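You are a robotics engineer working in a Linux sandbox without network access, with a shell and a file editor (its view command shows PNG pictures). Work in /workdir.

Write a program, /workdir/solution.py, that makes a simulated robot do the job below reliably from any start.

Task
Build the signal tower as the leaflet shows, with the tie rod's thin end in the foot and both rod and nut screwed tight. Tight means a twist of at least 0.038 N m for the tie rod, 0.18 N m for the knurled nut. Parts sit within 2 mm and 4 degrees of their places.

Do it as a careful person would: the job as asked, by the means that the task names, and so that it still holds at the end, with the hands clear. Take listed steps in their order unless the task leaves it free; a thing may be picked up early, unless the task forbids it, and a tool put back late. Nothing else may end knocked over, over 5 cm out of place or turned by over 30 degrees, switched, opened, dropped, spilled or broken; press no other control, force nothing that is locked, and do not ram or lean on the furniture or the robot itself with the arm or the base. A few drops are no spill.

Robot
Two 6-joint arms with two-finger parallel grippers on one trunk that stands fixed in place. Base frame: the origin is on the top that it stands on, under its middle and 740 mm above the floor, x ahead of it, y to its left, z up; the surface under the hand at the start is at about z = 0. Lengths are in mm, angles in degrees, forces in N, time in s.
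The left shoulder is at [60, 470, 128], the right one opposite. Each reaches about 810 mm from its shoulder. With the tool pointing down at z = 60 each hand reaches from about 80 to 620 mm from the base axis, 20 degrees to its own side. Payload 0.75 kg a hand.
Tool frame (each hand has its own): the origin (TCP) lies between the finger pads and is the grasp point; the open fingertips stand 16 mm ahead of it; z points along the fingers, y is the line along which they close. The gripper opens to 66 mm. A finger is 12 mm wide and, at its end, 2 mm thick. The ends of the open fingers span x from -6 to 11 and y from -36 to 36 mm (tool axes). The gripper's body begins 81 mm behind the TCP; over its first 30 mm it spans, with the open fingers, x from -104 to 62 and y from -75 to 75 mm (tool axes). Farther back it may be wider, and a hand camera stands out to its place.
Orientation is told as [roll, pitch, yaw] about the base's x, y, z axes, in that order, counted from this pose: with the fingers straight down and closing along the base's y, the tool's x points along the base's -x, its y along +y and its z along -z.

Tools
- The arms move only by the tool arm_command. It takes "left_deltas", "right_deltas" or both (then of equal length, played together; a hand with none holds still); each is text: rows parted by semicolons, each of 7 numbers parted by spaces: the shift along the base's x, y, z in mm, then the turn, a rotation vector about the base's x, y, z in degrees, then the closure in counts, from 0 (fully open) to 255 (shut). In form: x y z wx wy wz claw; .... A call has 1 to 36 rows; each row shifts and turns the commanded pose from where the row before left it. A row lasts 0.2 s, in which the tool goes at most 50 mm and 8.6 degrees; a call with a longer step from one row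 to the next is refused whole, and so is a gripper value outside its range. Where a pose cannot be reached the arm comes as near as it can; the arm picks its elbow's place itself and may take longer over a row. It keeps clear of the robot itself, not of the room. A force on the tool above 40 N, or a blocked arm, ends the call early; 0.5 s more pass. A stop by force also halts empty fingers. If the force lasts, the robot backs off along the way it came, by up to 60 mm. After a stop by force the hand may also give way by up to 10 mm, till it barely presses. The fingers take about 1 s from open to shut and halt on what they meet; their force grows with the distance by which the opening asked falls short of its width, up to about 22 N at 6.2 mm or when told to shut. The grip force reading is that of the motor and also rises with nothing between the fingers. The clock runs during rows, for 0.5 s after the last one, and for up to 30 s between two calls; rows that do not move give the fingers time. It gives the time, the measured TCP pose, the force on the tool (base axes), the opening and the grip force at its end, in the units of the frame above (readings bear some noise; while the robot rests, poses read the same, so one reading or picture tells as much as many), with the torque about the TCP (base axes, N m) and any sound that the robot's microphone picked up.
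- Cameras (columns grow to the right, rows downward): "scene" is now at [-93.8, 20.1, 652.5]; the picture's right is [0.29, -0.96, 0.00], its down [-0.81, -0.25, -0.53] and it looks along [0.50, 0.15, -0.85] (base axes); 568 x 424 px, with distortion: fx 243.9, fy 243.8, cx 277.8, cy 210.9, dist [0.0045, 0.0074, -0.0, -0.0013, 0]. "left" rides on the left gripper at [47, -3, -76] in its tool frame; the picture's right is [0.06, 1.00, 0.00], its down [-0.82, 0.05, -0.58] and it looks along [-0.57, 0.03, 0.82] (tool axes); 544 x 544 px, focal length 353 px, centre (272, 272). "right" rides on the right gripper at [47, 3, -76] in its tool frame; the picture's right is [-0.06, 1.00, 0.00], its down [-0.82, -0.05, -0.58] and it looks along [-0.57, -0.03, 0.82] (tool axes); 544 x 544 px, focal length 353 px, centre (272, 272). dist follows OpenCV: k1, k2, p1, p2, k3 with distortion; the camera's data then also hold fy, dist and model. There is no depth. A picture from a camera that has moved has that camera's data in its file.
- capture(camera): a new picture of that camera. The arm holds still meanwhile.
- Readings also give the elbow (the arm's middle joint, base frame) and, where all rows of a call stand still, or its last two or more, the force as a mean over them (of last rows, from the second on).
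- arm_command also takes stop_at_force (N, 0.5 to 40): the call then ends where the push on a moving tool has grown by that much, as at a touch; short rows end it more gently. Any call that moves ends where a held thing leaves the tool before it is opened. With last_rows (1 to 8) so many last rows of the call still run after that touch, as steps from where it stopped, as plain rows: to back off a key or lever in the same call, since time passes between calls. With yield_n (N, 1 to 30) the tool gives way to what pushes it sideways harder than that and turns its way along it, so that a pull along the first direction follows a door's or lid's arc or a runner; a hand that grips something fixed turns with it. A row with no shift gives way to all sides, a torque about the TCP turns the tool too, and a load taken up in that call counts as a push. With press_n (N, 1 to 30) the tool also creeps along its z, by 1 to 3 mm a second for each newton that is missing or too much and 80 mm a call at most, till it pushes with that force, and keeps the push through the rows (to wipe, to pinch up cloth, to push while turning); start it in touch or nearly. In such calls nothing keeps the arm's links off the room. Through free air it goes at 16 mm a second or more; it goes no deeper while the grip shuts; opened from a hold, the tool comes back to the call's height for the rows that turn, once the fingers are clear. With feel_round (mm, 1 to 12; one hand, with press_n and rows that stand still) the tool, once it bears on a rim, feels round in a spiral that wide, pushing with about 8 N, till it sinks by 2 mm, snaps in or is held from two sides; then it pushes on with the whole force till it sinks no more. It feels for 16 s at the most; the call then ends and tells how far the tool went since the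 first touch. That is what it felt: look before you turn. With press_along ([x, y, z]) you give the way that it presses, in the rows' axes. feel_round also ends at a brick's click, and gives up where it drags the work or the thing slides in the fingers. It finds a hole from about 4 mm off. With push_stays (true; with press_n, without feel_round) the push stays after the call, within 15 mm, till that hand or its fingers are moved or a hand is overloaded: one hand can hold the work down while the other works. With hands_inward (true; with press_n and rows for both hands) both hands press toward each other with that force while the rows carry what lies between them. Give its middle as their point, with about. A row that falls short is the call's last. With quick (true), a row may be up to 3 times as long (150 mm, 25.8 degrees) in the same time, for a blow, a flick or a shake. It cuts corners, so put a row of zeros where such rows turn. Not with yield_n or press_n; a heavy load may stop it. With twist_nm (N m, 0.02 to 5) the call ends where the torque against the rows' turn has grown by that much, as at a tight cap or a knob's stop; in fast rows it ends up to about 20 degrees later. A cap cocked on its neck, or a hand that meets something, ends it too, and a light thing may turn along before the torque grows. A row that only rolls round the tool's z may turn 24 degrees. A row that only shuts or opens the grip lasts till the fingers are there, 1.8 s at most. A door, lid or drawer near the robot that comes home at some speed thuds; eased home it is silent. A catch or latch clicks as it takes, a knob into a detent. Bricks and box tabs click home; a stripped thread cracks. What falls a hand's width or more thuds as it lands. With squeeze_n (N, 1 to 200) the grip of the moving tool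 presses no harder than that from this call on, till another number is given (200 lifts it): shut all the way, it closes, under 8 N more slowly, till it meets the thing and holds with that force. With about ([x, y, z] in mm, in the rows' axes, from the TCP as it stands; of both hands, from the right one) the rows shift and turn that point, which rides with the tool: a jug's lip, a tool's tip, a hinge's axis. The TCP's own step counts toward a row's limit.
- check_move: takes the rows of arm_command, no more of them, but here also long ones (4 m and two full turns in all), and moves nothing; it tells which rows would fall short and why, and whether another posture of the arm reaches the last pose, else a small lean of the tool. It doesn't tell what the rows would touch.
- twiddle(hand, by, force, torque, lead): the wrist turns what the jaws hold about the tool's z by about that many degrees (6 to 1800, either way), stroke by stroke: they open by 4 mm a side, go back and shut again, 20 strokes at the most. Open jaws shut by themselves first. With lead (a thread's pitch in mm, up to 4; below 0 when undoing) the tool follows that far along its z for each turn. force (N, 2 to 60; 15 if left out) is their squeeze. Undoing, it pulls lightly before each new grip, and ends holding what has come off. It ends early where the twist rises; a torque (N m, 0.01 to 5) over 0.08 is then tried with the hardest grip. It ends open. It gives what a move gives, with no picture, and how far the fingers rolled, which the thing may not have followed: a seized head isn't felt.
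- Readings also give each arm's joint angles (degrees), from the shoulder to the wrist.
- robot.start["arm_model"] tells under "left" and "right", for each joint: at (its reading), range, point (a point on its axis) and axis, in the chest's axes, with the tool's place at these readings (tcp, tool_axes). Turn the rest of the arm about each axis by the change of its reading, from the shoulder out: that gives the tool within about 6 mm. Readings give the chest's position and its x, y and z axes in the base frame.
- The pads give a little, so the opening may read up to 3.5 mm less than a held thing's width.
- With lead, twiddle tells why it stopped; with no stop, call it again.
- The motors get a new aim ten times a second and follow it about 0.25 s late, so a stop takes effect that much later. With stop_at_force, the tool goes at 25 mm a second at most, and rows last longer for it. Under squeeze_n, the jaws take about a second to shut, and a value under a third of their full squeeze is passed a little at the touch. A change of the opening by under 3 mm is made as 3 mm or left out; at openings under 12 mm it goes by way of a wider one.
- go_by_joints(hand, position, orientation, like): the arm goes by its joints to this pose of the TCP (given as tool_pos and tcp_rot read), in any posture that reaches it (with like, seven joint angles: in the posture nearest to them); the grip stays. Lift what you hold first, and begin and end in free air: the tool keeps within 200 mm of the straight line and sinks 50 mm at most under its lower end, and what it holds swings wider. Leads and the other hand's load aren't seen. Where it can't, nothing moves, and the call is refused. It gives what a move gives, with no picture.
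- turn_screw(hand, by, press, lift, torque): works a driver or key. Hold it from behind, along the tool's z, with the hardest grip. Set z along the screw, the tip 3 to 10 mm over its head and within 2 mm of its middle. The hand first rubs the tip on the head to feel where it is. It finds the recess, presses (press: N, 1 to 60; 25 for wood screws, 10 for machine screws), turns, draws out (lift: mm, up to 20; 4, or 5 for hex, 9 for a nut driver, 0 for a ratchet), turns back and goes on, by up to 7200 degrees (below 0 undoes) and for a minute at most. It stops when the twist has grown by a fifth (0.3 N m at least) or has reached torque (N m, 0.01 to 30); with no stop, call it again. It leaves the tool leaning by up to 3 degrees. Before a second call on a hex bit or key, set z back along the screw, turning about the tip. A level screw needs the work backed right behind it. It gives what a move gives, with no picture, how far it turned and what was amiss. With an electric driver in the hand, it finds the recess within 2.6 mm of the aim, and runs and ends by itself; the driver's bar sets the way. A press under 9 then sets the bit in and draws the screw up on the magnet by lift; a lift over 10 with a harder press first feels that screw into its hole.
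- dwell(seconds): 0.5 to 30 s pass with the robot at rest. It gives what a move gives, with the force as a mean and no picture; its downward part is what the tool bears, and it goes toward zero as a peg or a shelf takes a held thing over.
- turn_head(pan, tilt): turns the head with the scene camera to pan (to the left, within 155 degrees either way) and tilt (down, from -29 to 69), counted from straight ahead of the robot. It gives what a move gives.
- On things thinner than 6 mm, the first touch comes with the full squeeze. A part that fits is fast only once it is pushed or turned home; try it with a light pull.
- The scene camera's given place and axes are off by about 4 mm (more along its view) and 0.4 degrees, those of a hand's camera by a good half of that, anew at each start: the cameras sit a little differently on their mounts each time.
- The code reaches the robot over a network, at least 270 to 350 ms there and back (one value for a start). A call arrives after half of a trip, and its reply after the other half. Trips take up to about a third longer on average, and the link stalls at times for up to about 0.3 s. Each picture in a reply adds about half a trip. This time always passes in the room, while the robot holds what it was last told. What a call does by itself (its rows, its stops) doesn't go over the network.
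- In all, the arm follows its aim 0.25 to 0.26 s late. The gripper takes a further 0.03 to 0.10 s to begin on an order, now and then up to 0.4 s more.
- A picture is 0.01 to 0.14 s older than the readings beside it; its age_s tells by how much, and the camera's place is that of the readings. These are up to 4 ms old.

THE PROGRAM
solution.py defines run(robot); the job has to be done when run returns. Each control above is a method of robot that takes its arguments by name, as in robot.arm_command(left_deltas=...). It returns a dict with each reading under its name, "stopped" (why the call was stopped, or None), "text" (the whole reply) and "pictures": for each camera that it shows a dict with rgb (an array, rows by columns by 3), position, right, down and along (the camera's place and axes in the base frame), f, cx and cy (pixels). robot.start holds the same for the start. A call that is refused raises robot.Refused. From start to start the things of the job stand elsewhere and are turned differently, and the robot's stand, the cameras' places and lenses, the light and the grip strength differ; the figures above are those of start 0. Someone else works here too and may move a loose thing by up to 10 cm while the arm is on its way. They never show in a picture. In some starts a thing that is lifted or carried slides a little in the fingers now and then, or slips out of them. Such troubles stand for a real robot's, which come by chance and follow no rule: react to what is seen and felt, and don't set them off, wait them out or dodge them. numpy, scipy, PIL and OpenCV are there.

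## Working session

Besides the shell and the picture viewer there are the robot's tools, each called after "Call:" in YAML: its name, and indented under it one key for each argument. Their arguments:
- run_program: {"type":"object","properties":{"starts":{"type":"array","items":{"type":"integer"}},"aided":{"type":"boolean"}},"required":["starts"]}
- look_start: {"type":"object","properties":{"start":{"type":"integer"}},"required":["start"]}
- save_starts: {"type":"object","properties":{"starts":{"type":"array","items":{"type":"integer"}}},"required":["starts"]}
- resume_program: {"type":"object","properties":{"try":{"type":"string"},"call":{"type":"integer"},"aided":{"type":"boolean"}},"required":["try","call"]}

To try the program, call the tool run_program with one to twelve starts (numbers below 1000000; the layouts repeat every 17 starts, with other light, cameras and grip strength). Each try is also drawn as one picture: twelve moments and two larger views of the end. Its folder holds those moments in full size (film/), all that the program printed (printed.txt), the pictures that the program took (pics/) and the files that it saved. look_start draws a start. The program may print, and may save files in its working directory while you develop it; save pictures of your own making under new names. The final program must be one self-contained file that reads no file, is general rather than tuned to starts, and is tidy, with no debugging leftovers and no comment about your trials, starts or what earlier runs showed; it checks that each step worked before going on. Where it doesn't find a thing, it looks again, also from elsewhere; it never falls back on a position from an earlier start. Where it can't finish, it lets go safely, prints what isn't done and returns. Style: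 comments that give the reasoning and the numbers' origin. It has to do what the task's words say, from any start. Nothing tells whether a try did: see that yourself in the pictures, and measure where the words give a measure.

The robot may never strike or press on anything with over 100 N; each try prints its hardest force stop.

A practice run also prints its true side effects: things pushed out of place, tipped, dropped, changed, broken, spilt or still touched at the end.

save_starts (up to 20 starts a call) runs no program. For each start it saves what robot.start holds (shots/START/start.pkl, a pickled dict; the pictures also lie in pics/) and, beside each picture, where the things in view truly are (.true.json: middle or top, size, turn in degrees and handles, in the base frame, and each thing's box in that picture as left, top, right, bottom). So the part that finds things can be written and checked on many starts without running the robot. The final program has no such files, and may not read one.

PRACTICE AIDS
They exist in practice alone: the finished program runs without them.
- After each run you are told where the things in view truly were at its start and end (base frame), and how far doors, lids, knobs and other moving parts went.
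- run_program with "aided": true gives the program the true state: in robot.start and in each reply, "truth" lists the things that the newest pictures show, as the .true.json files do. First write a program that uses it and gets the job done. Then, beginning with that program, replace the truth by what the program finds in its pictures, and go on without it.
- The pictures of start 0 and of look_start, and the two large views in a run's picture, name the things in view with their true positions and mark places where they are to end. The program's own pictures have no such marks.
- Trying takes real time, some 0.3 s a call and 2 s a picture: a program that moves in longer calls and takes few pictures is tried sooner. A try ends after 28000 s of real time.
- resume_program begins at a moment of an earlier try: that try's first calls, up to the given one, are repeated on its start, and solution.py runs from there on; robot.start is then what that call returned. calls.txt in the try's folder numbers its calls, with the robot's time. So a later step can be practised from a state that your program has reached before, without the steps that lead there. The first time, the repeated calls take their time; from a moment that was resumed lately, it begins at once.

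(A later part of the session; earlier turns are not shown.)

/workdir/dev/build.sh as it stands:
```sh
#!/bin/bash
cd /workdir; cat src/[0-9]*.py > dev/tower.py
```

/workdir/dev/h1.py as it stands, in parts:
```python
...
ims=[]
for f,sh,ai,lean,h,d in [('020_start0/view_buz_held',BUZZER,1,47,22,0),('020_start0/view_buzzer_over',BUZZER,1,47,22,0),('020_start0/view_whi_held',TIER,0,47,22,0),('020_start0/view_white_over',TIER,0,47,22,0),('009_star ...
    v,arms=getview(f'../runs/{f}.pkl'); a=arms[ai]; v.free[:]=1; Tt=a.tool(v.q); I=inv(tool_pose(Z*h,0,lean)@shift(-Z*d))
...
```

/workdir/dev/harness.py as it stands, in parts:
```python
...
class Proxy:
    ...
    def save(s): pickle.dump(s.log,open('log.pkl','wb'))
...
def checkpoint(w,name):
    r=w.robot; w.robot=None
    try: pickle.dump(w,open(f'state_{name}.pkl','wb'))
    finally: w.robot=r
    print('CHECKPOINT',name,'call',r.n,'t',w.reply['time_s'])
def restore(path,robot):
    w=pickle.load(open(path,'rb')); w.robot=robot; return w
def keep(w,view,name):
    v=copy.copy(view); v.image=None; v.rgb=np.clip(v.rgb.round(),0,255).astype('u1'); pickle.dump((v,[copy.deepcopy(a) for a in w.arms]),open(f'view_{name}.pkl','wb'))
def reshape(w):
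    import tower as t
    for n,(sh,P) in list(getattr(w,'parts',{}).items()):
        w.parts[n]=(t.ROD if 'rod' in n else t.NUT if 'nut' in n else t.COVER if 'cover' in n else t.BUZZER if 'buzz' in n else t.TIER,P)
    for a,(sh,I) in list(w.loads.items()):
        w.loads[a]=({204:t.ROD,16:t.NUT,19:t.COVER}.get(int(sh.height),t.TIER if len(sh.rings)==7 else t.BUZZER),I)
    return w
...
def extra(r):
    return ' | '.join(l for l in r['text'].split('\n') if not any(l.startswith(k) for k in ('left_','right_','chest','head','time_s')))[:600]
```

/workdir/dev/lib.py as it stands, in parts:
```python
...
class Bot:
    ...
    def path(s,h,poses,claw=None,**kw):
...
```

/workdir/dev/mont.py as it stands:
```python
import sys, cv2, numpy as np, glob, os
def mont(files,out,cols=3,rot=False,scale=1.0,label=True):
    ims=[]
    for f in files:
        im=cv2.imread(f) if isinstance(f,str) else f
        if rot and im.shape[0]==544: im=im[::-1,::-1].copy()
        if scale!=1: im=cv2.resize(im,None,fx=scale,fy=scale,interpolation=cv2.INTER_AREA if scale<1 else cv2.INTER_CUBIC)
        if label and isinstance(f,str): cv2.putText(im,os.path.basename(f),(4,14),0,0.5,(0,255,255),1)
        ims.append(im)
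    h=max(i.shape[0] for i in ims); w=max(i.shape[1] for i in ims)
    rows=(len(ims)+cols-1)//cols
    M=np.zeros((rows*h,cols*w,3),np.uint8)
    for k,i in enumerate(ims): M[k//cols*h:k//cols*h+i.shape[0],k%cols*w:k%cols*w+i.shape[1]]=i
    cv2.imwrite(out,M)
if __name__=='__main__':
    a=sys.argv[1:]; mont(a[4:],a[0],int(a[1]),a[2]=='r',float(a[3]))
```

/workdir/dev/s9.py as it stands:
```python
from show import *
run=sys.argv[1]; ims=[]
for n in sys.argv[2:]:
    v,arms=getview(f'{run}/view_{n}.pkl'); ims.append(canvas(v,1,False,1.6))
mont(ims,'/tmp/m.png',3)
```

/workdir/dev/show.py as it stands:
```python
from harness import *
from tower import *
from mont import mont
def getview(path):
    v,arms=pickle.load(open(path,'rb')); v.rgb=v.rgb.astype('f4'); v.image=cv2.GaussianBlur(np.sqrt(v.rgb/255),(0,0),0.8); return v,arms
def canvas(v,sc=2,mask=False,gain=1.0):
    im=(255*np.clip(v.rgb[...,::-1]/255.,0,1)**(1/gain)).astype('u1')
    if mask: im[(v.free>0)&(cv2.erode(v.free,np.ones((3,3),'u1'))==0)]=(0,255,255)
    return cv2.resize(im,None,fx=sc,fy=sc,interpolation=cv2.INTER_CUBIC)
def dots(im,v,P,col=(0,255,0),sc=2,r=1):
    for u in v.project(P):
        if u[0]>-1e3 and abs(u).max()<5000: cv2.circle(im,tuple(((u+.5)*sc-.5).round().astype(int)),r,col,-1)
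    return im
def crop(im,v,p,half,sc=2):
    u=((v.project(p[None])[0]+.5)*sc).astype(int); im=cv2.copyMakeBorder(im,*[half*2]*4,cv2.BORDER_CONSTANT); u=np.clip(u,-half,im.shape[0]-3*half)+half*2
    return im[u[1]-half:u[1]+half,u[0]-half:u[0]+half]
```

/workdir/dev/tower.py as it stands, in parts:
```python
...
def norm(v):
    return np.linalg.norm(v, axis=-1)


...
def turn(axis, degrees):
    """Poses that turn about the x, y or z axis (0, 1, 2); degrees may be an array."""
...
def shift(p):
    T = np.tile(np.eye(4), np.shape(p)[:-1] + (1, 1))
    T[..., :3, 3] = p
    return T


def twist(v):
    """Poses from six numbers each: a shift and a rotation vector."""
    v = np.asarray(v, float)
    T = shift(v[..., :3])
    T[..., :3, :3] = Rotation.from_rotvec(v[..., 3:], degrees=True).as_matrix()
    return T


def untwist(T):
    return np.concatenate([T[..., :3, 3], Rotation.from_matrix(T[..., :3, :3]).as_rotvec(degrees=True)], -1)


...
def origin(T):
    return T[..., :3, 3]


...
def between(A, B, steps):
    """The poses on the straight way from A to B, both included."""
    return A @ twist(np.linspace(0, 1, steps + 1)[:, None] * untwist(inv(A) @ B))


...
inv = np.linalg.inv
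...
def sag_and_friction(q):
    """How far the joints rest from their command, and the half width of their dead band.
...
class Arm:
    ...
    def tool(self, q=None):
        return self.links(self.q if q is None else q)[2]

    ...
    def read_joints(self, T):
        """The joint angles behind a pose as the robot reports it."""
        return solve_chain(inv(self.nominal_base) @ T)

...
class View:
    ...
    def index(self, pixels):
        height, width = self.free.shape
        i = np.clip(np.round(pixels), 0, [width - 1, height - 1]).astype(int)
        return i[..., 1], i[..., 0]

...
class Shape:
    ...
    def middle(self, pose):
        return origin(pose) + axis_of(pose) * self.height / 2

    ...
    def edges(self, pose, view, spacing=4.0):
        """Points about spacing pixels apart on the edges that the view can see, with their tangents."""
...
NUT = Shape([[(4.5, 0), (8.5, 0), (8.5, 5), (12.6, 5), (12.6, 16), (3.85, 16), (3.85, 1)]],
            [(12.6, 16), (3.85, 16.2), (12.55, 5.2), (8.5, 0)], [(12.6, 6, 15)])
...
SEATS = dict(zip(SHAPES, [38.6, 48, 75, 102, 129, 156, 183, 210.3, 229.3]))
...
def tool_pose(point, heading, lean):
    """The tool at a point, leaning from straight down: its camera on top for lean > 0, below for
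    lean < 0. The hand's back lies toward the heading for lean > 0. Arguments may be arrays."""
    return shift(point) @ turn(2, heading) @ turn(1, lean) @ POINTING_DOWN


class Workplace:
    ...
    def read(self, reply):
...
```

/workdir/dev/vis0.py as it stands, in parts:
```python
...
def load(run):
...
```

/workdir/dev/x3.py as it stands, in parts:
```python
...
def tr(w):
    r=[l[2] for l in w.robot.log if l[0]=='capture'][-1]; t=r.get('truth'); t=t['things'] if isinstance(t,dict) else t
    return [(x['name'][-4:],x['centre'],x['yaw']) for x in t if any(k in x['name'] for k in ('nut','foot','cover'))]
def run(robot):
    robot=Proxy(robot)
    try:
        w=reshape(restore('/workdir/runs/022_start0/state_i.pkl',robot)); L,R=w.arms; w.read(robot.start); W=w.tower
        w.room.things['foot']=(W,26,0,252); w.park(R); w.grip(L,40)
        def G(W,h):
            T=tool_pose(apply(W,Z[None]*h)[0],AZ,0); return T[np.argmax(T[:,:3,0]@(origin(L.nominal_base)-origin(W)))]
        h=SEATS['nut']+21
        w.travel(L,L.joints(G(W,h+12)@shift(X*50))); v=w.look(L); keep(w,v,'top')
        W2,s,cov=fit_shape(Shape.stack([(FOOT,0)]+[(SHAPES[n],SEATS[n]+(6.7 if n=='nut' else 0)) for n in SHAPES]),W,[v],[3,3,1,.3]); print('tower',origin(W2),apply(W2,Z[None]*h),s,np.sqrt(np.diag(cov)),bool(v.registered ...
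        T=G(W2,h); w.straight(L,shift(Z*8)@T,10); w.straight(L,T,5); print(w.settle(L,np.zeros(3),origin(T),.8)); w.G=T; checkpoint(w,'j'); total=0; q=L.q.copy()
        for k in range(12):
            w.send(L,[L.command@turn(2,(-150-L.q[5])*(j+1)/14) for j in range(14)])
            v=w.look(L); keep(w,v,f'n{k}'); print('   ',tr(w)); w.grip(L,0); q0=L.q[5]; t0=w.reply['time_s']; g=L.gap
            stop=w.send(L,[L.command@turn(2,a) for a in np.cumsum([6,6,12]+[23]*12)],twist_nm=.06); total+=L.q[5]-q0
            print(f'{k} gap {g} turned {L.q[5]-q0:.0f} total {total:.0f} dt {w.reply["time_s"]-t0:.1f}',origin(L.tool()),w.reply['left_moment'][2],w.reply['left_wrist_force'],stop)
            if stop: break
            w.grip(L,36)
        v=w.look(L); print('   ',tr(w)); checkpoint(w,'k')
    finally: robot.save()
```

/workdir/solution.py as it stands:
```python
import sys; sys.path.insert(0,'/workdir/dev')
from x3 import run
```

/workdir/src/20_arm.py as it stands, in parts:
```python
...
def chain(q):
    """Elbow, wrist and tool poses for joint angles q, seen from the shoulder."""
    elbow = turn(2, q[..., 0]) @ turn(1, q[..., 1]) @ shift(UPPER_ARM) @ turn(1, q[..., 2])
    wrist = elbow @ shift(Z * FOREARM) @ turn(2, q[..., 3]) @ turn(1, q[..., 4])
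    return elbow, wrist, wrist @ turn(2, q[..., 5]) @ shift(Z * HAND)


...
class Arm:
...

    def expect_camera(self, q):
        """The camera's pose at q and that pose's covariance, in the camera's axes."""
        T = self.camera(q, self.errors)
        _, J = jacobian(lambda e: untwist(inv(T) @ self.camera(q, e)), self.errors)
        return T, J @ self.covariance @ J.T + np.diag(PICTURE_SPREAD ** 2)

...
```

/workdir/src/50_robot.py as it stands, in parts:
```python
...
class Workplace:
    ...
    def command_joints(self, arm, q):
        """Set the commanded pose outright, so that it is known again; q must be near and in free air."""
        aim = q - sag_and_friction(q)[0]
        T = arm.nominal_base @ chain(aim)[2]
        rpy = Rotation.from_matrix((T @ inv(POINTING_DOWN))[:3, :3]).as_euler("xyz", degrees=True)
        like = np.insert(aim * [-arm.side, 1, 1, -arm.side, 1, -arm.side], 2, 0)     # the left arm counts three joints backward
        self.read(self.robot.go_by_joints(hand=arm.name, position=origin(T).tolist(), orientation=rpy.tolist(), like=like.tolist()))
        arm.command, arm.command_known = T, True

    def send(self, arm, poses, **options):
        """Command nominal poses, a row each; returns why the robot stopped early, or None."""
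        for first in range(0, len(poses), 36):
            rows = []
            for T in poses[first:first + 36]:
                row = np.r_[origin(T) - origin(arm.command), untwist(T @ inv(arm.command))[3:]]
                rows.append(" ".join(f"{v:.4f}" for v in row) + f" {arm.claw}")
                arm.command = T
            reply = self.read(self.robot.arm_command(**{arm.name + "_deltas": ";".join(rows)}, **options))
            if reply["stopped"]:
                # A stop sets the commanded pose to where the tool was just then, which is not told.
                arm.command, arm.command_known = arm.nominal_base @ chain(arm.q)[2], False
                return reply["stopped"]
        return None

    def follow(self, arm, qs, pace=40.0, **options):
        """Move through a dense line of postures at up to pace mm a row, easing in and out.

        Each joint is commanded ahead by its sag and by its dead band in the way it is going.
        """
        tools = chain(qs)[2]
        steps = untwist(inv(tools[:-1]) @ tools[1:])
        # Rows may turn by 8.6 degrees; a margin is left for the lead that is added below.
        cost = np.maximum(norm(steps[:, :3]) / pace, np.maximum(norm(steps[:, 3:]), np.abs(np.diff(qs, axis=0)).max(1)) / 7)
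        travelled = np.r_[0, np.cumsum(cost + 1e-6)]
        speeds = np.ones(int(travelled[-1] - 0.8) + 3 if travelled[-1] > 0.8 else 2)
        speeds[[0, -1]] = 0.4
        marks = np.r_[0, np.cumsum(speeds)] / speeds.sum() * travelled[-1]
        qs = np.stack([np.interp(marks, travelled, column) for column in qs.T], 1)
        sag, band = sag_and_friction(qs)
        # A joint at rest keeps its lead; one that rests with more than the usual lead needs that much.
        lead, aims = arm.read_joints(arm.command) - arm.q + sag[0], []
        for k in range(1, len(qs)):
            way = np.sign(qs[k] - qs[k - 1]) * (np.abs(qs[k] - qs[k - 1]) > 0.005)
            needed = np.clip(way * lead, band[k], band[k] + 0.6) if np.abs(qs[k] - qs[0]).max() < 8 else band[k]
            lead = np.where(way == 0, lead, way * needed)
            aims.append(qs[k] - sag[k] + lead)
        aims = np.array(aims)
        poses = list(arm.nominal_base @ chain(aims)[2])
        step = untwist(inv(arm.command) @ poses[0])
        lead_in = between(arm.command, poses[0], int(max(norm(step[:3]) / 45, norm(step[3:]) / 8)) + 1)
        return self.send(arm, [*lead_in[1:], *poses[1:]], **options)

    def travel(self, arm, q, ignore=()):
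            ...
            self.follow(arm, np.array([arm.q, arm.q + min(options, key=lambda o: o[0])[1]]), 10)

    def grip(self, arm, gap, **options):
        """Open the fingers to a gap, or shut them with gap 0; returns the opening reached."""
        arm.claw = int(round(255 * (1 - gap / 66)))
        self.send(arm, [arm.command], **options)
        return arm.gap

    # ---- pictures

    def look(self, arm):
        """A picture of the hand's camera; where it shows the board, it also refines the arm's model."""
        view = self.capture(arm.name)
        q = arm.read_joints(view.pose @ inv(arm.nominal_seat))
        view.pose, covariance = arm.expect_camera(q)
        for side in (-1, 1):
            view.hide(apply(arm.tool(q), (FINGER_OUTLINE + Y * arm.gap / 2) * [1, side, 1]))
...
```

Call:
resume_program:
  try: "runs/022_start0"
  call: 384
  aided: true

```text
start 0: the program ran to its end; ended at 791 s after 15 calls; force stops 0; side effects: sg cover is still touched; sg nut is still touched; picture: runs/024_start0/film.png
truly, at the start (base frame, mm): buzzer middle [192.0, -181.0, 26.0], turned 104.0 degrees; white lamp tier middle [387.0, 143.0, 26.0], turned 0.0 degrees; blue lamp tier middle [276.0, -146.0, 26.0], turned -109.0 degrees; green lamp tier middle [147.0, 282.0, 26.0], turned 152.0 degrees; orange lamp tier middle [321.0, 271.0, 26.0], turned -134.0 degrees; red lamp tier middle [124.0, 196.0, 26.0], turned 111.0 degrees; tower cover middle [158.0, -103.0, 19.0], turned -56.0 degrees; tie rod middle [366.0, -158.0, 25.0], turned 0.0 degrees; knurled nut middle [326.0, -223.0, 17.0], turned 97.0 degrees; signal tower leaflet middle [527.0, 17.0, 133.0], turned -90.0 degrees; tower kit board middle [260.0, 20.0,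 13.0], turned -90.0 degrees; tower foot middle [215.0, 20.0, 36.0], turned -90.0 degrees
truly, at the end (base frame, mm): buzzer middle [214.0, 21.0, 73.0], turned -160.0 degrees; white lamp tier middle [214.0, 21.0, 100.0], turned -35.0 degrees; blue lamp tier middle [214.0, 21.0, 127.0], turned -89.0 degrees; green lamp tier middle [214.0, 20.0, 154.0], turned -134.0 degrees; orange lamp tier middle [214.0, 21.0, 181.0], turned -135.0 degrees; red lamp tier middle [214.0, 21.0, 208.0], turned 144.0 degrees; tower cover middle [214.0, 21.0, 228.0], turned -46.0 degrees; tie rod middle [214.0, 21.0, 150.0], turned 82.0 degrees; knurled nut middle [214.0, 21.0, 253.0], turned 92.0 degrees; tower foot middle [214.0, 21.0, 36.0], turned -93.0 degrees; tower kit board middle [260.0, 20.0, 13.0], turned -90.0 degrees; signal tower leaflet middle [527.0, 17.0, 133.0], turned -90.0 degrees
tower [209.94  21.12   8.86] [[210.63  20.82 259.16]] 0.7475592747559274 [0.06 0.08 0.19 0.04 0.03] True [-69.62  14.53  61.64  -1.87 106.59   1.64]
[-0.45 -0.18 -0.61]
CHECKPOINT j call 10 t 781.6
    [('over', [215.0, 21.0, 228.0], -41.0), (' nut', [214.0, 21.0, 253.0], 133.0), ('foot', [214.0, 21.0, 36.0], -93.0)]
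0 gap 22.8 turned 41 total 41 dt 2.7 [211.07  20.12 253.31] -0.14 [1.7, -2.8, 5.0] stopped in row 5 (left hand): the torque grew by the amount asked; the commanded pose is now the measured one
    [('over', [214.0, 21.0, 228.0], -46.0), (' nut', [214.0, 21.0, 253.0], 92.0), ('foot', [214.0, 21.0, 36.0], -93.0)]
CHECKPOINT k call 15 t 790.5
```

```bash
cd /workdir/dev; cat > j3.py <<'E'
from show import *
log=pickle.load(open(sys.argv[1]+'/log.pkl','rb')); w=pickle.load(open(sys.argv[2],'rb')); a,b=int(sys.argv[3]),int(sys.argv[4])
for i,(n,kw,r) in list(enumerate(log))[a:b]:
    if n=='capture': print(i,'capture',kw['camera']); continue
    side='left' if 'left_deltas' in kw or kw.get('hand')=='left' else 'right'; arm=w.arms[side=='right']; w.read(r)
    print(i,n[:4],side[0],len(kw.get(side+'_deltas','').split(';')),r['time_s'],origin(arm.tool()).round(1),arm.q.round(1),r[side+'_wrist_force'],r[side+'_moment'][2],r[side+'_finger_gap'],(r['stopped'] or '')[:60])
E
python j3.py ../runs/024_start0 ../runs/024_start0/state_k.pkl 3 20; python s9.py ../runs/024_start0 top n0
```

```text
3 arm_ l 1 767.0 [352.6 443.  244.7] [ -5.1 -24.9 114.2   0.   70.1 -78.6] [0.8, -0.4, -0.2] 0.02 39.9 
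4 arm_ l 22 772.8 [191.8  80.7 255.1] [-67.7  13.4  66.9  -4.2 105.4   1.1] [-3.5, 5.2, -3.5] 0.03 39.9 
5 arm_ l 2 774.1 [190.3  68.  273.3] [-69.6  14.5  61.6  -1.9 106.6   1.6] [-1.4, 5.9, -3.6] 0.06 39.9 
6 capture left
7 arm_ l 7 777.2 [211.3  21.3 268.5] [-69.2  28.1  41.2  -1.8 113.3   1.4] [-2.4, 6.8, -5.2] 0.01 39.9 
8 arm_ l 4 778.9 [210.   19.5 261.7] [-69.5  27.6  43.4  -1.6 111.4   1.4] [3.6, -8.8, 3.9] -0.02 39.9 
9 arm_ l 2 780.3 [211.1  21.5 263.6] [-69.3  27.   44.1  -1.6 111.1   1.6] [0.4, 0.3, -1.1] 0.01 39.9 
10 arm_ l 2 781.6 [211.1  21.  259.8] [-69.3  27.1  44.7  -1.6 110.7   1.6] [0.3, -1.1, 3.1] 0.02 39.9 
11 arm_ l 14 785.7 [211.6  19.5 253.2] [ -69.3   27.6   45.1   -1.6  110.4 -149.4] [1.2, -5.1, 3.2] -0.1 39.9 
12 capture left
13 arm_ l 1 787.8 [211.3  20.3 253.4] [ -69.4   27.7   45.    -1.5  110.7 -149.7] [0.3, -2.1, 1.2] -0.05 22.8 
14 arm_ l 15 790.5 [211.1  20.1 253.3] [ -69.3   27.6   45.2   -1.7  110.5 -108.7] [1.7, -2.8, 5.0] -0.14 22.8 stopped in row 5 (left hand): the torque grew by the amount 
15 capture left
```

View /tmp/m.png

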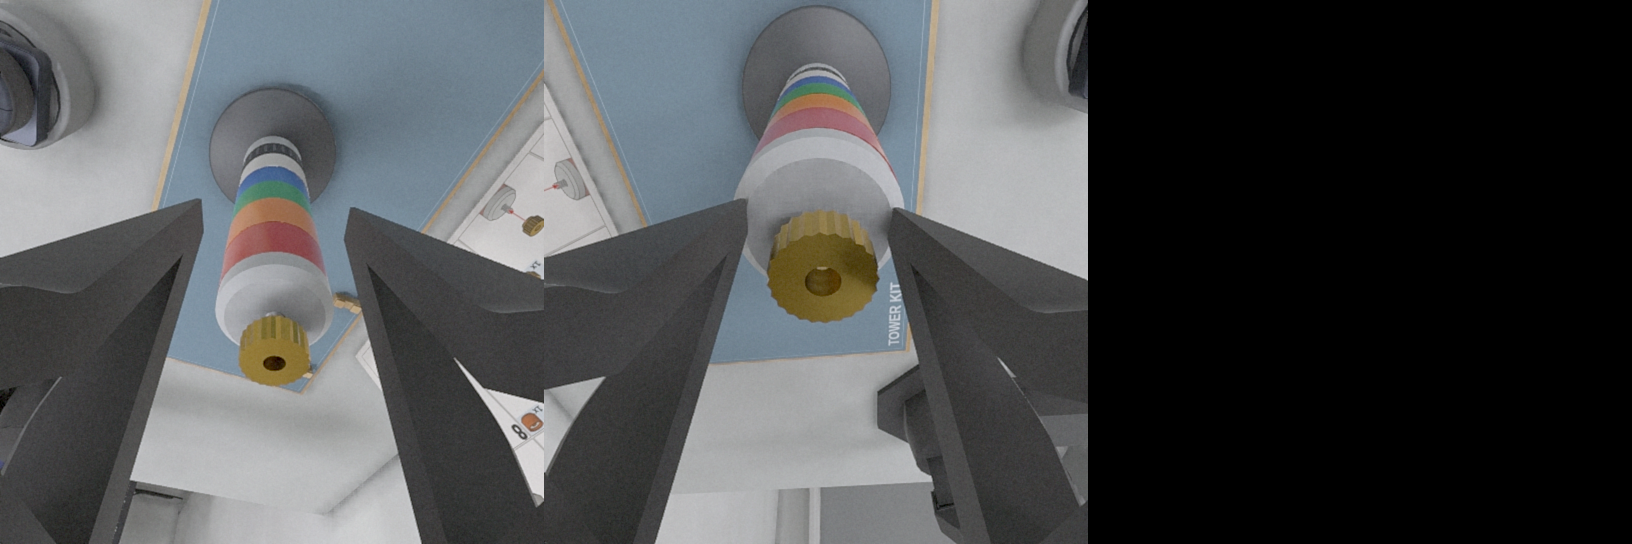

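```bash
cd /workdir/dev; cat > /tmp/a.py <<'E'
import sys; sys.path.insert(0,'/workdir/dev')
from show import *
log=pickle.load(open('/workdir/runs/024_start0/log.pkl','rb')); w=pickle.load(open('/workdir/runs/022_start0/state_i.pkl','rb')); L=w.arms[0]
C=L.command.copy()
for i,(n,kw,r) in enumerate(log):
    if 'left_deltas' in kw:
        for row in kw['left_deltas'].split(';'):
            v=np.array(row.split(),float); p=origin(C)+v[:3]; C=twist(np.r_[0,0,0,v[3:6]])@C; C[:3,3]=p
        w.read(r); s,b=sag_and_friction(L.q); print(i,L.q.round(1),'lead',L.read_joints(C)-L.q+s,'band',b[:4],'sag',s[1:4])
E
python /tmp/a.py
```

```text
3 [ -5.1 -24.9 114.2   0.   70.1 -78.6] lead [-0.21  0.18  0.43  0.16 -0.65 -0.16] band [0.32 0.32 0.4  0.12] sag [ 0.41  0.62 -0.  ]
4 [-67.7  13.4  66.9  -4.2 105.4   1.1] lead [-0.25  0.61 -0.1   0.08 -0.13  0.66] band [0.32 0.6  0.36 0.12] sag [1.04 0.56 0.05]
5 [-69.6  14.5  61.6  -1.9 106.6   1.6] lead [-0.13  0.54  0.12  0.32 -0.55  0.53] band [0.32 0.61 0.36 0.12] sag [1.05 0.56 0.02]
7 [-69.2  28.1  41.2  -1.8 113.3   1.4] lead [ 0.2   0.64  0.02  0.19 -0.24  0.01] band [0.32 0.69 0.35 0.12] sag [1.24 0.54 0.02]
8 [-69.5  27.6  43.4  -1.6 111.4   1.4] lead [-0.17 -1.17  1.68  0.13 -0.95  0.39] band [0.32 0.69 0.35 0.12] sag [1.24 0.55 0.02]
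9 [-69.3  27.   44.1  -1.6 111.1   1.6] lead [ 0.24 -0.54  0.81  0.13 -0.6   0.18] band [0.32 0.69 0.35 0.12] sag [1.23 0.55 0.02]
10 [-69.3  27.1  44.7  -1.6 110.7   1.6] lead [ 0.27  1.    0.4   0.11 -0.17  0.18] band [0.32 0.69 0.35 0.12] sag [1.24 0.55 0.02]
11 [ -69.3   27.6   45.1   -1.6  110.4 -149.4] lead [ 0.28  0.43  0.07  0.1   0.07 -0.43] band [0.32 0.69 0.36 0.12] sag [1.25 0.55 0.02]
13 [ -69.4   27.7   45.    -1.5  110.7 -149.7] lead [ 0.34  0.41  0.14 -0.04 -0.22 -0.11] band [0.32 0.69 0.36 0.12] sag [1.25 0.55 0.02]
14 [ -69.3   27.6   45.2   -1.7  110.5 -108.7] lead [  0.27   0.5   -0.04   0.21  -0.03 258.93] band [0.32 0.69 0.36 0.12] sag [1.24 0.55 0.02]
```

```bash
cd /workdir; python - <<'E'
s=open('src/50_robot.py').read()
a=s.index('    def send(self'); b=s.index('    def follow(')
s=s[:a]+'''    def send(self, arm, poses, claw=None, **options):
        """Command nominal poses, a row each, and then the claw; returns why the robot stopped early, or None."""
        step = untwist(inv(arm.command) @ poses[0])
        lead_in = between(arm.command, poses[0], int(max(norm(step[:3]) / 45, norm(step[3:]) / 8)) + 1)[1:-1]
        steps = [(T, arm.claw) for T in [*lead_in, *poses]] + ([] if claw is None else [(poses[-1], claw)])
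        for first in range(0, len(steps), 36):
            rows = []
            for T, arm.claw in steps[first:first + 36]:
                row = np.r_[origin(T) - origin(arm.command), untwist(T @ inv(arm.command))[3:]]
                rows.append(" ".join(f"{v:.4f}" for v in row) + f" {arm.claw}")
                arm.command = T
            reply = self.read(self.robot.arm_command(**{arm.name + "_deltas": ";".join(rows)}, **options))
            if reply["stopped"]:
                # A stop sets the commanded pose to where the tool was just then, which is not told.
                arm.command, arm.command_known = arm.nominal_base @ chain(arm.q)[2], False
                return reply["stopped"]
        return None

'''+s[b:]
s=s.replace('''        aims = np.array(aims)
        poses = list(arm.nominal_base @ chain(aims)[2])
        step = untwist(inv(arm.command) @ poses[0])
        lead_in = between(arm.command, poses[0], int(max(norm(step[:3]) / 45, norm(step[3:]) / 8)) + 1)
        return self.send(arm, [*lead_in[1:], *poses[1:]], **options)
''','''        return self.send(arm, arm.nominal_base @ chain(np.array(aims))[2], **options)
''')
a=s.index('    def grip(self'); b=s.index('    # ---- pictures')
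s=s[:a]+'''    def grip(self, arm, gap, **options):
        """Open the fingers to a gap, or shut them with gap 0; returns the opening reached."""
        self.send(arm, [arm.resting(arm.q)], int(round(255 * (1 - gap / 66))), **options)
        return arm.gap

'''+s[b:]
s=s.replace('''        aim = q - sag_and_friction(q)[0]
        T = arm.nominal_base @ chain(aim)[2]
''','''        T = arm.resting(q)
''').replace("like = np.insert(aim * [","like = np.insert(q * [")
open('src/50_robot.py','w').write(s)
s=open('src/20_arm.py').read()
s=s.replace('''    def expect_camera(''','''    def resting(self, q):
        """The command under which the arm rests at q, with each joint in the middle of its dead band."""
        return self.nominal_base @ chain(q - sag_and_friction(q)[0])[2]

    def expect_camera(''')
open('src/20_arm.py','w').write(s)
s=open('dev/x3.py').read()
a=s.index("total=0; q=L.q.copy()")
s=s[:a]+'''total=0; q=L.q.copy()
        def roll(angles,gap=None,**o): return w.send(L,L.resting(np.array([np.r_[q[:5],a] for a in angles])),gap if gap is None else int(255*(1-gap/66)),**o)
        for k in range(12):
            roll(np.linspace(L.q[5],-150,16),0); v=w.look(L); keep(w,v,f'n{k}'); print('   ',tr(w)); q0=L.q[5]; t0=w.reply['time_s']; g=L.gap
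            stop=roll(-150+np.cumsum([0,6,6,12]+[23]*12),twist_nm=.06); total+=L.q[5]-q0
            print(f'{k} gap {g} turned {L.q[5]-q0:.0f} total {total:.0f} dt {w.reply["time_s"]-t0:.1f}',origin(L.tool()),w.reply['left_moment'][2],w.reply['left_wrist_force'],stop)
            if stop: break
            roll([150],36)
        v=w.look(L); print('   ',tr(w)); checkpoint(w,'k')
    finally: robot.save()
'''
s=s.replace("h=SEATS['nut']+21","h=SEATS['nut']+22.5")
open('dev/x3.py','w').write(s)
E
sh dev/build.sh; cd dev; python -c "import x3"
```

```text
(no output)
```

Call:
resume_program:
  try: "runs/022_start0"
  call: 384
  aided: true

```text
start 0: the program ran to its end; ended at 881 s after 44 calls; force stops 0; side effects: sg nut is still touched; picture: runs/025_start0/film.png
truly, at the start (base frame, mm): buzzer middle [192.0, -181.0, 26.0], turned 104.0 degrees; white lamp tier middle [387.0, 143.0, 26.0], turned 0.0 degrees; blue lamp tier middle [276.0, -146.0, 26.0], turned -109.0 degrees; green lamp tier middle [147.0, 282.0, 26.0], turned 152.0 degrees; orange lamp tier middle [321.0, 271.0, 26.0], turned -134.0 degrees; red lamp tier middle [124.0, 196.0, 26.0], turned 111.0 degrees; tower cover middle [158.0, -103.0, 19.0], turned -56.0 degrees; tie rod middle [366.0, -158.0, 25.0], turned 0.0 degrees; knurled nut middle [326.0, -223.0, 17.0], turned 97.0 degrees; signal tower leaflet middle [527.0, 17.0, 133.0], turned -90.0 degrees; tower kit board middle [260.0, 20.0, 13.0], turned -90.0 degrees; tower foot middle [215.0, 20.0, 36.0], turned -90.0 degrees
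truly, at the end (base frame, mm): buzzer middle [213.0, 21.0, 74.0], turned -160.0 degrees; white lamp tier middle [214.0, 21.0, 100.0], turned -36.0 degrees; blue lamp tier middle [213.0, 21.0, 127.0], turned -89.0 degrees; green lamp tier middle [213.0, 21.0, 154.0], turned -134.0 degrees; orange lamp tier middle [213.0, 21.0, 181.0], turned -135.0 degrees; red lamp tier middle [214.0, 21.0, 208.0], turned 144.0 degrees; tower cover middle [214.0, 21.0, 228.0], turned -46.0 degrees; tie rod middle [213.0, 21.0, 150.0], turned 82.0 degrees; knurled nut middle [213.0, 21.0, 246.0], turned 62.0 degrees; tower foot middle [213.0, 21.0, 36.0], turned -93.0 degrees; tower kit board middle [260.0, 20.0, 13.0], turned -90.0 degrees; signal tower leaflet middle [527.0, 17.0, 133.0], turned -90.0 degrees
tower [210.1   21.21   8.75] [[210.77  20.85 260.55]] 0.7701949860724234 [0.06 0.08 0.19 0.04 0.03] True [-69.55  14.84  61.07  -1.87 106.85   1.71]
[-0.09 -0.24 -0.65]
CHECKPOINT j call 12 t 783.9
    [('over', [214.0, 21.0, 228.0], -46.0), (' nut', [213.0, 21.0, 253.0], 134.0), ('foot', [214.0, 21.0, 36.0], -93.0)]
0 gap 24.7 turned 299 total 299 dt 6.3 [210.03  20.87 261.78] 0.02 [2.2, -6.3, 4.2] None
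    [('over', [214.0, 21.0, 228.0], -46.0), (' nut', [214.0, 22.0, 252.0], -167.0), ('foot', [214.0, 21.0, 36.0], -93.0)]
1 gap 24.7 turned 299 total 598 dt 5.5 [210.24  20.77 261.93] 0.05 [0.1, 0.3, -0.2] None
    [('over', [214.0, 21.0, 228.0], -46.0), (' nut', [213.0, 21.0, 251.0], -108.0), ('foot', [214.0, 21.0, 36.0], -93.0)]
2 gap 24.7 turned 299 total 897 dt 5.5 [210.95  21.58 261.78] 0.06 [-1.8, 3.2, -0.3] None
    [('over', [214.0, 21.0, 228.0], -46.0), (' nut', [214.0, 21.0, 250.0], -52.0), ('foot', [214.0, 21.0, 36.0], -93.0)]
3 gap 24.3 turned 299 total 1196 dt 6.3 [210.63  20.48 259.86] 0.07 [2.4, -5.0, -0.1] None
    [('over', [214.0, 21.0, 228.0], -46.0), (' nut', [214.0, 21.0, 249.0], 8.0), ('foot', [213.0, 21.0, 36.0], -93.0)]
4 gap 24.3 turned 299 total 1495 dt 5.5 [210.84  20.98 260.02] 0.05 [-1.5, 1.2, -1.9] None
    [('over', [214.0, 21.0, 228.0], -46.0), (' nut', [213.0, 21.0, 248.0], 70.0), ('foot', [213.0, 21.0, 36.0], -93.0)]
5 gap 24.3 turned 299 total 1794 dt 7.0 [211.05  20.99 259.24] 0.05 [-0.4, 0.2, -2.2] None
    [('over', [214.0, 21.0, 228.0], -46.0), (' nut', [213.0, 21.0, 247.0], 133.0), ('foot', [213.0, 21.0, 36.0], -93.0)]
6 gap 24.7 turned 299 total 2092 dt 6.3 [210.33  20.57 260.16] 0.07 [0.0, 2.0, -1.6] None
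    [('over', [214.0, 21.0, 228.0], -46.0), (' nut', [213.0, 21.0, 246.0], -167.0), ('foot', [213.0, 21.0, 36.0], -93.0)]
7 gap 24.7 turned 126 total 2218 dt 4.4 [210.64  20.07 261.  ] -0.18 [1.4, -3.8, 4.1] stopped in row 10 (left hand): the torque grew by the amount asked; the commanded pose is now the measured one
    [('over', [214.0, 21.0, 228.0], -46.0), (' nut', [213.0, 21.0, 246.0], 62.0), ('foot', [213.0, 21.0, 36.0], -93.0)]
CHECKPOINT k call 44 t 879.9
```

```bash
cd /workdir/dev; cat > x4.py <<'E'
from x3 import *
def run(robot):
    robot=Proxy(robot)
    try:
        w=reshape(restore('/workdir/runs/025_start0/state_k.pkl',robot)); L,R=w.arms; w.read(robot.start); W=w.tower; q=L.q.copy()
        def roll(angles,gap=None,**o): return w.send(L,L.resting(np.array([np.r_[q[:5],a] for a in angles])),gap if gap is None else int(255*(1-gap/66)),**o)
        for tw in (.1,.15,.2,.22,.25,.3,.4):
            roll([L.q[5]],36); roll(np.linspace(L.q[5],-40,6),0); q0=L.q[5]; t0=w.reply['time_s']; g=L.gap; m0=w.reply['left_moment'][2]
            stop=roll(-40+np.arange(16)*4,twist_nm=tw)
            print(f'tw {tw} gap {g} turned {L.q[5]-q0:.0f} dt {w.reply["time_s"]-t0:.1f}',origin(L.tool()),m0,w.reply['left_moment'][2],w.reply['left_wrist_force'],(stop or '')[:70],extra(w.reply)[60:])
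            v=w.look(L); print('   ',tr(w))
        roll([L.q[5]],36); v=w.look(L); print('   ',tr(w))
    finally: robot.save()
E
echo "import sys; sys.path.insert(0,'/workdir/dev')
from x4 import run" > ../solution.py; python -c "import x4"; tail -1 ../runs/025_start0/calls.txt
```

```text
428 880.2 s capture
```

Call:
resume_program:
  try: "runs/025_start0"
  call: 428
  aided: true

```text
start 0: the program ran to its end; ended at 947 s after 30 calls; force stops 0; side effects: none; picture: runs/026_start0/film.png
truly, at the start (base frame, mm): buzzer middle [192.0, -181.0, 26.0], turned 104.0 degrees; white lamp tier middle [387.0, 143.0, 26.0], turned 0.0 degrees; blue lamp tier middle [276.0, -146.0, 26.0], turned -109.0 degrees; green lamp tier middle [147.0, 282.0, 26.0], turned 152.0 degrees; orange lamp tier middle [321.0, 271.0, 26.0], turned -134.0 degrees; red lamp tier middle [124.0, 196.0, 26.0], turned 111.0 degrees; tower cover middle [158.0, -103.0, 19.0], turned -56.0 degrees; tie rod middle [366.0, -158.0, 25.0], turned 0.0 degrees; knurled nut middle [326.0, -223.0, 17.0], turned 97.0 degrees; signal tower leaflet middle [527.0, 17.0, 133.0], turned -90.0 degrees; tower kit board middle [260.0, 20.0, 13.0], turned -90.0 degrees; tower foot middle [215.0, 20.0, 36.0], turned -90.0 degrees
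truly, at the end (base frame, mm): buzzer middle [213.0, 21.0, 74.0], turned -160.0 degrees; white lamp tier middle [214.0, 21.0, 100.0], turned -36.0 degrees; blue lamp tier middle [213.0, 21.0, 127.0], turned -89.0 degrees; green lamp tier middle [213.0, 21.0, 154.0], turned -134.0 degrees; orange lamp tier middle [213.0, 21.0, 181.0], turned -135.0 degrees; red lamp tier middle [214.0, 21.0, 208.0], turned 144.0 degrees; tower cover middle [214.0, 21.0, 228.0], turned -46.0 degrees; tie rod middle [213.0, 21.0, 150.0], turned 82.0 degrees; knurled nut middle [213.0, 21.0, 246.0], turned 61.0 degrees; tower foot middle [213.0, 21.0, 36.0], turned -93.0 degrees; tower kit board middle [260.0, 20.0, 13.0], turned -90.0 degrees; signal tower leaflet middle [527.0, 17.0, 133.0], turned -90.0 degrees
tw 0.1 gap 25.1 turned 19 dt 2.0 [210.55  22.55 270.21] -0.09 0.06 [-1.3, 1.7, -2.7] stopped in row 6 (left hand): the held thing left the tool; the comman .0] | stopped in row 6 (left hand): the held thing left the tool; the commanded pose is now the measured one
    [('over', [214.0, 21.0, 228.0], -46.0), (' nut', [213.0, 21.0, 246.0], 61.0), ('foot', [213.0, 21.0, 36.0], -93.0)]
tw 0.15 gap 0.0 turned 60 dt 4.0 [207.49  22.51 273.25] 0.01 0.03 [-2.1, 4.2, -3.8]  .0]
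    [('over', [214.0, 21.0, 228.0], -46.0), (' nut', [213.0, 21.0, 246.0], 61.0), ('foot', [213.0, 21.0, 36.0], -93.0)]
tw 0.2 gap 0.0 turned 59 dt 4.0 [207.39  22.11 273.76] -0.04 0.06 [-2.9, 5.2, -4.1]  .0]
    [('over', [214.0, 21.0, 228.0], -46.0), (' nut', [213.0, 21.0, 246.0], 61.0), ('foot', [213.0, 21.0, 36.0], -93.0)]
tw 0.22 gap 0.0 turned 60 dt 4.1 [208.19  22.71 275.4 ] -0.03 0.06 [-0.1, 0.7, -0.8]  .0]
    [('over', [214.0, 21.0, 228.0], -46.0), (' nut', [213.0, 21.0, 246.0], 61.0), ('foot', [213.0, 21.0, 36.0], -93.0)]
tw 0.25 gap 0.0 turned 60 dt 4.2 [207.58  21.6  274.7 ] -0.04 0.04 [-1.3, 1.3, -1.9]  .0]
    [('over', [214.0, 21.0, 228.0], -46.0), (' nut', [213.0, 21.0, 246.0], 61.0), ('foot', [213.0, 21.0, 36.0], -93.0)]
tw 0.3 gap 0.0 turned 59 dt 4.1 [207.98  21.41 274.1 ] 0.0 0.04 [0.3, 0.9, -1.7]  .0]
    [('over', [214.0, 21.0, 228.0], -46.0), (' nut', [213.0, 21.0, 246.0], 61.0), ('foot', [213.0, 21.0, 36.0], -93.0)]
tw 0.4 gap 0.0 turned 59 dt 4.2 [207.98  22.32 273.38] -0.05 0.06 [-2.0, 2.5, -1.5]  .0]
    [('over', [214.0, 21.0, 228.0], -46.0), (' nut', [213.0, 21.0, 246.0], 61.0), ('foot', [213.0, 21.0, 36.0], -93.0)]
    [('over', [214.0, 21.0, 228.0], -46.0), (' nut', [213.0, 21.0, 246.0], 61.0), ('foot', [213.0, 21.0, 36.0], -93.0)]
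```

```bash
cd /workdir/dev; cut -c1-130 ../runs/019_start0/printed.txt; python j3.py ../runs/026_start0 ../runs/025_start0/state_k.pkl 0 9
```

```text
0 tw 0.02 step 23 turned 299 total 299 dt 5.3 [211.07  20.33 222.63] 0.01 None
1 tw 0.02 step 12 turned 299 total 598 dt 10.4 [213.1   17.98 223.4 ] 0.08 None
2 tw 0.03 step 23 turned 299 total 897 dt 4.8 [209.53  20.76 227.05] 0.05 None
3 tw 0.03 step 12 turned 299 total 1197 dt 10.6 [209.46  21.07 221.8 ] 0.07 None
4 tw 0.04 step 23 turned 299 total 1496 dt 5.0 [208.71  21.56 220.23] 0.08 None
5 tw 0.03 step 23 turned 299 total 1795 dt 5.3 [209.89  21.85 221.22] 0.06 None
6 tw 0.04 step 23 turned 299 total 2094 dt 6.5 [208.73  22.11 220.08] 0.04 None
7 tw 0.03 step 23 turned 67 total 2161 dt 2.4 [214.23  22.97 219.06] -0.07 stopped in row 4 (left hand): the torque grew by the am
8 tw 0.03 step 23 turned 190 total 2351 dt 4.2 [215.09  23.63 232.63] -0.07 stopped in row 9 (left hand): the held thing left the 
9 tw 0.02 step 20 turned 48 total 2400 dt 1.8 [213.38  21.8  240.57] -0.03 stopped in row 3 (left hand): the torque grew by the am
10 tw 0.02 step 6 turned 19 total 2418 dt 2.2 [211.75  22.66 233.92] -0.11 stopped in row 4 (left hand): the torque grew by the am
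11 tw 0.03 step 20 turned 51 total 2469 dt 1.9 [209.83  19.77 232.15] -0.06 stopped in row 3 (left hand): the torque grew by the a
12 tw 0.03 step 6 turned 18 total 2487 dt 2.1 [211.    20.94 228.87] -0.11 stopped in row 4 (left hand): the torque grew by the am
13 tw 0.04 step 20 turned 59 total 2546 dt 2.0 [211.07  20.72 228.21] 0.09 None
14 tw 0.04 step 6 turned 21 total 2567 dt 2.5 [210.52  19.67 228.15] -0.07 stopped in row 5 (left hand): the torque grew by the am
15 tw 0.05 step 20 turned 59 total 2626 dt 1.9 [212.48  21.23 228.29] 0.08 None
16 tw 0.05 step 6 turned 59 total 2686 dt 4.9 [209.42  19.88 228.22] 0.05 None
CHECKPOINT g call 93 t 395.8
0 star r 1 880.2 [ 348.2 -440.8  237.7] [   4.7  -25.3  115.2   -0.    70.  -119.7] [-0.2, 0.0, 0.2] 0.0 42.2 
1 arm_ l 2 882.0 [210.4  21.3 265.7] [-69.3  26.7  44.1  -1.7 110.9 -24.9] [1.0, -0.3, -1.8] -0.05 36.5 
2 arm_ l 7 884.8 [210.5  21.2 267.8] [-69.5  26.6  43.8  -1.2 111.  -40.6] [-0.9, -0.1, 0.2] -0.09 25.1 
3 arm_ l 16 886.8 [210.6  22.6 270.2] [-69.3  26.2  44.1  -1.5 110.9 -22.1] [-1.3, 1.7, -2.7] 0.06 0.0 stopped in row 6 (left hand): the held thing left the tool; 
4 capture left
5 arm_ l 2 889.1 [210.3  22.  270.3] [-69.3  26.2  44.1  -1.7 110.7 -21.9] [-1.1, 4.1, -2.2] 0.04 36.1 
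6 arm_ l 7 892.2 [210.8  23.3 271.8] [-69.4  26.1  43.9  -1.3 111.1 -39.9] [-0.5, 3.9, -2.8] 0.01 0.0 
7 arm_ l 16 896.2 [207.5  22.5 273.2] [-69.4  26.2  43.5  -2.3 111.4  19.7] [-2.1, 4.2, -3.8] 0.03 0.0 
8 capture left
```

```bash
cd /workdir; python - <<'E'
s=open('src/50_robot.py').read()
s=s.replace('''                # A stop sets the commanded pose to where the tool was just then, which is not told.
                arm.command, arm.command_known = arm.nominal_base @ chain(arm.q)[2], False
''','''                # A stop leaves the command somewhere in the dead band round the pose reached.
                arm.command, arm.command_known = arm.resting(arm.q), False
''')
open('src/50_robot.py','w').write(s)
s=open('dev/x4.py').read()
s=s.replace("W=w.tower; q=L.q.copy()","W=w.tower; L.command=L.resting(L.q)")
s=s.replace("L.resting(np.array([np.r_[q[:5],a] for a in angles]))","L.command@turn(2,np.array(angles)-L.read_joints(L.command)[5])")
open('dev/x4.py','w').write(s)
E
sh dev/build.sh
```

```text
(no output)
```

Call:
resume_program:
  try: "runs/025_start0"
  call: 428
  aided: true

```text
start 0: the program ran to its end; ended at 946 s after 30 calls; force stops 0; side effects: none; picture: runs/027_start0/film.png
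truly, at the start (base frame, mm): buzzer middle [192.0, -181.0, 26.0], turned 104.0 degrees; white lamp tier middle [387.0, 143.0, 26.0], turned 0.0 degrees; blue lamp tier middle [276.0, -146.0, 26.0], turned -109.0 degrees; green lamp tier middle [147.0, 282.0, 26.0], turned 152.0 degrees; orange lamp tier middle [321.0, 271.0, 26.0], turned -134.0 degrees; red lamp tier middle [124.0, 196.0, 26.0], turned 111.0 degrees; tower cover middle [158.0, -103.0, 19.0], turned -56.0 degrees; tie rod middle [366.0, -158.0, 25.0], turned 0.0 degrees; knurled nut middle [326.0, -223.0, 17.0], turned 97.0 degrees; signal tower leaflet middle [527.0, 17.0, 133.0], turned -90.0 degrees; tower kit board middle [260.0, 20.0, 13.0], turned -90.0 degrees; tower foot middle [215.0, 20.0, 36.0], turned -90.0 degrees
truly, at the end (base frame, mm): buzzer middle [219.0, 24.0, 74.0], turned -169.0 degrees; white lamp tier middle [220.0, 24.0, 100.0], turned -44.0 degrees; blue lamp tier middle [219.0, 24.0, 127.0], turned -98.0 degrees; green lamp tier middle [219.0, 24.0, 154.0], turned -143.0 degrees; orange lamp tier middle [219.0, 24.0, 181.0], turned -144.0 degrees; red lamp tier middle [219.0, 23.0, 208.0], turned 135.0 degrees; tower cover middle [219.0, 23.0, 228.0], turned -56.0 degrees; tie rod middle [219.0, 24.0, 150.0], turned 73.0 degrees; knurled nut middle [219.0, 24.0, 246.0], turned 13.0 degrees; tower foot middle [219.0, 24.0, 36.0], turned -102.0 degrees; tower kit board middle [260.0, 20.0, 13.0], turned -90.0 degrees; signal tower leaflet middle [527.0, 17.0, 133.0], turned -90.0 degrees
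tw 0.1 gap 25.1 turned 16 dt 2.6 [210.74  20.58 260.7 ] -0.06 -0.17 [0.8, -2.9, 1.9] stopped in row 7 (left hand): the torque grew by the amount asked; the .0] | stopped in row 7 (left hand): the torque grew by the amount asked; the commanded pose is now the measured one
    [('over', [214.0, 21.0, 228.0], -46.0), (' nut', [213.0, 21.0, 246.0], 61.0), ('foot', [213.0, 21.0, 36.0], -93.0)]
tw 0.15 gap 25.1 turned 20 dt 2.9 [210.84  19.99 258.89] 0.0 -0.19 [0.6, -2.9, 3.3] stopped in row 7 (left hand): the torque grew by the amount asked; the .0] | stopped in row 7 (left hand): the torque grew by the amount asked; the commanded pose is now the measured one
    [('over', [214.0, 21.0, 228.0], -46.0), (' nut', [213.0, 21.0, 246.0], 57.0), ('foot', [213.0, 21.0, 36.0], -93.0)]
tw 0.2 gap 25.1 turned 32 dt 3.8 [210.73  20.   258.78] -0.03 -0.2 [0.9, -2.6, 3.4] stopped in row 10 (left hand): the torque grew by the amount asked; th .0] | stopped in row 10 (left hand): the torque grew by the amount asked; the commanded pose is now the measured one
    [('over', [214.0, 21.0, 228.0], -46.0), (' nut', [213.0, 21.0, 246.0], 46.0), ('foot', [213.0, 21.0, 36.0], -93.0)]
tw 0.22 gap 24.3 turned 10 dt 2.2 [210.52  20.2  258.04] -0.14 -0.16 [1.1, -2.9, 4.0] stopped in row 5 (left hand): the torque grew by the amount asked; the .0] | stopped in row 5 (left hand): the torque grew by the amount asked; the commanded pose is now the measured one
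    [('over', [214.0, 21.0, 228.0], -46.0), (' nut', [213.0, 21.0, 246.0], 38.0), ('foot', [213.0, 21.0, 36.0], -93.0)]
tw 0.25 gap 25.1 turned 59 dt 5.7 [211.44  22.11 258.87] -0.1 0.02 [0.1, 5.3, -0.1]  .0]
    [('over', [215.0, 14.0, 229.0], -50.0), (' nut', [215.0, 14.0, 247.0], 28.0), ('foot', [216.0, 22.0, 37.0], -97.0)]
tw 0.3 gap 25.1 turned 59 dt 6.1 [212.56  22.93 259.34] -0.05 -0.06 [-0.8, 3.7, -0.9]  .0]
    [('over', [216.0, 16.0, 229.0], -52.0), (' nut', [216.0, 16.0, 247.0], 24.0), ('foot', [217.0, 22.0, 37.0], -98.0)]
tw 0.4 gap 24.7 turned 60 dt 5.3 [213.38  23.13 261.23] -0.05 0.01 [0.4, 4.3, 1.2]  .0]
    [('over', [217.0, 12.0, 230.0], -56.0), (' nut', [217.0, 12.0, 247.0], 13.0), ('foot', [219.0, 23.0, 38.0], -102.0)]
    [('over', [219.0, 23.0, 228.0], -56.0), (' nut', [219.0, 24.0, 246.0], 13.0), ('foot', [219.0, 24.0, 36.0], -102.0)]
```

```bash
cd /workdir/dev; cat > /tmp/a.py <<'E'
import sys; sys.path.insert(0,'/workdir/dev')
from show import *
w=reshape(pickle.load(open('/workdir/runs/022_start0/state_h.pkl','rb'))); I=w.loads[w.arms[1]][1]
I0=inv(tool_pose(Z*12.5,0,40)@shift(-Z*10))
ims=[]
for n in ('knu_pre','knu_held','nut_over','nut_seat'):
    v,arms=getview(f'/workdir/runs/022_start0/view_{n}.pkl'); T=arms[1].tool(v.q)
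    P=T@I0 if n!='knu_pre' else w.parts['knurled nut'][1]
    im=canvas(v,4,False,1.6); ims.append(crop(im.copy(),v,NUT.middle(P),300,4)); dots(im,v,NUT.edges(P,v)[0],sc=4,r=2); ims.append(crop(im,v,NUT.middle(P),300,4))
mont(ims[::2]+ims[1::2],'/tmp/m.png',4)
E
python /tmp/a.py
```

```text
(no output)
```

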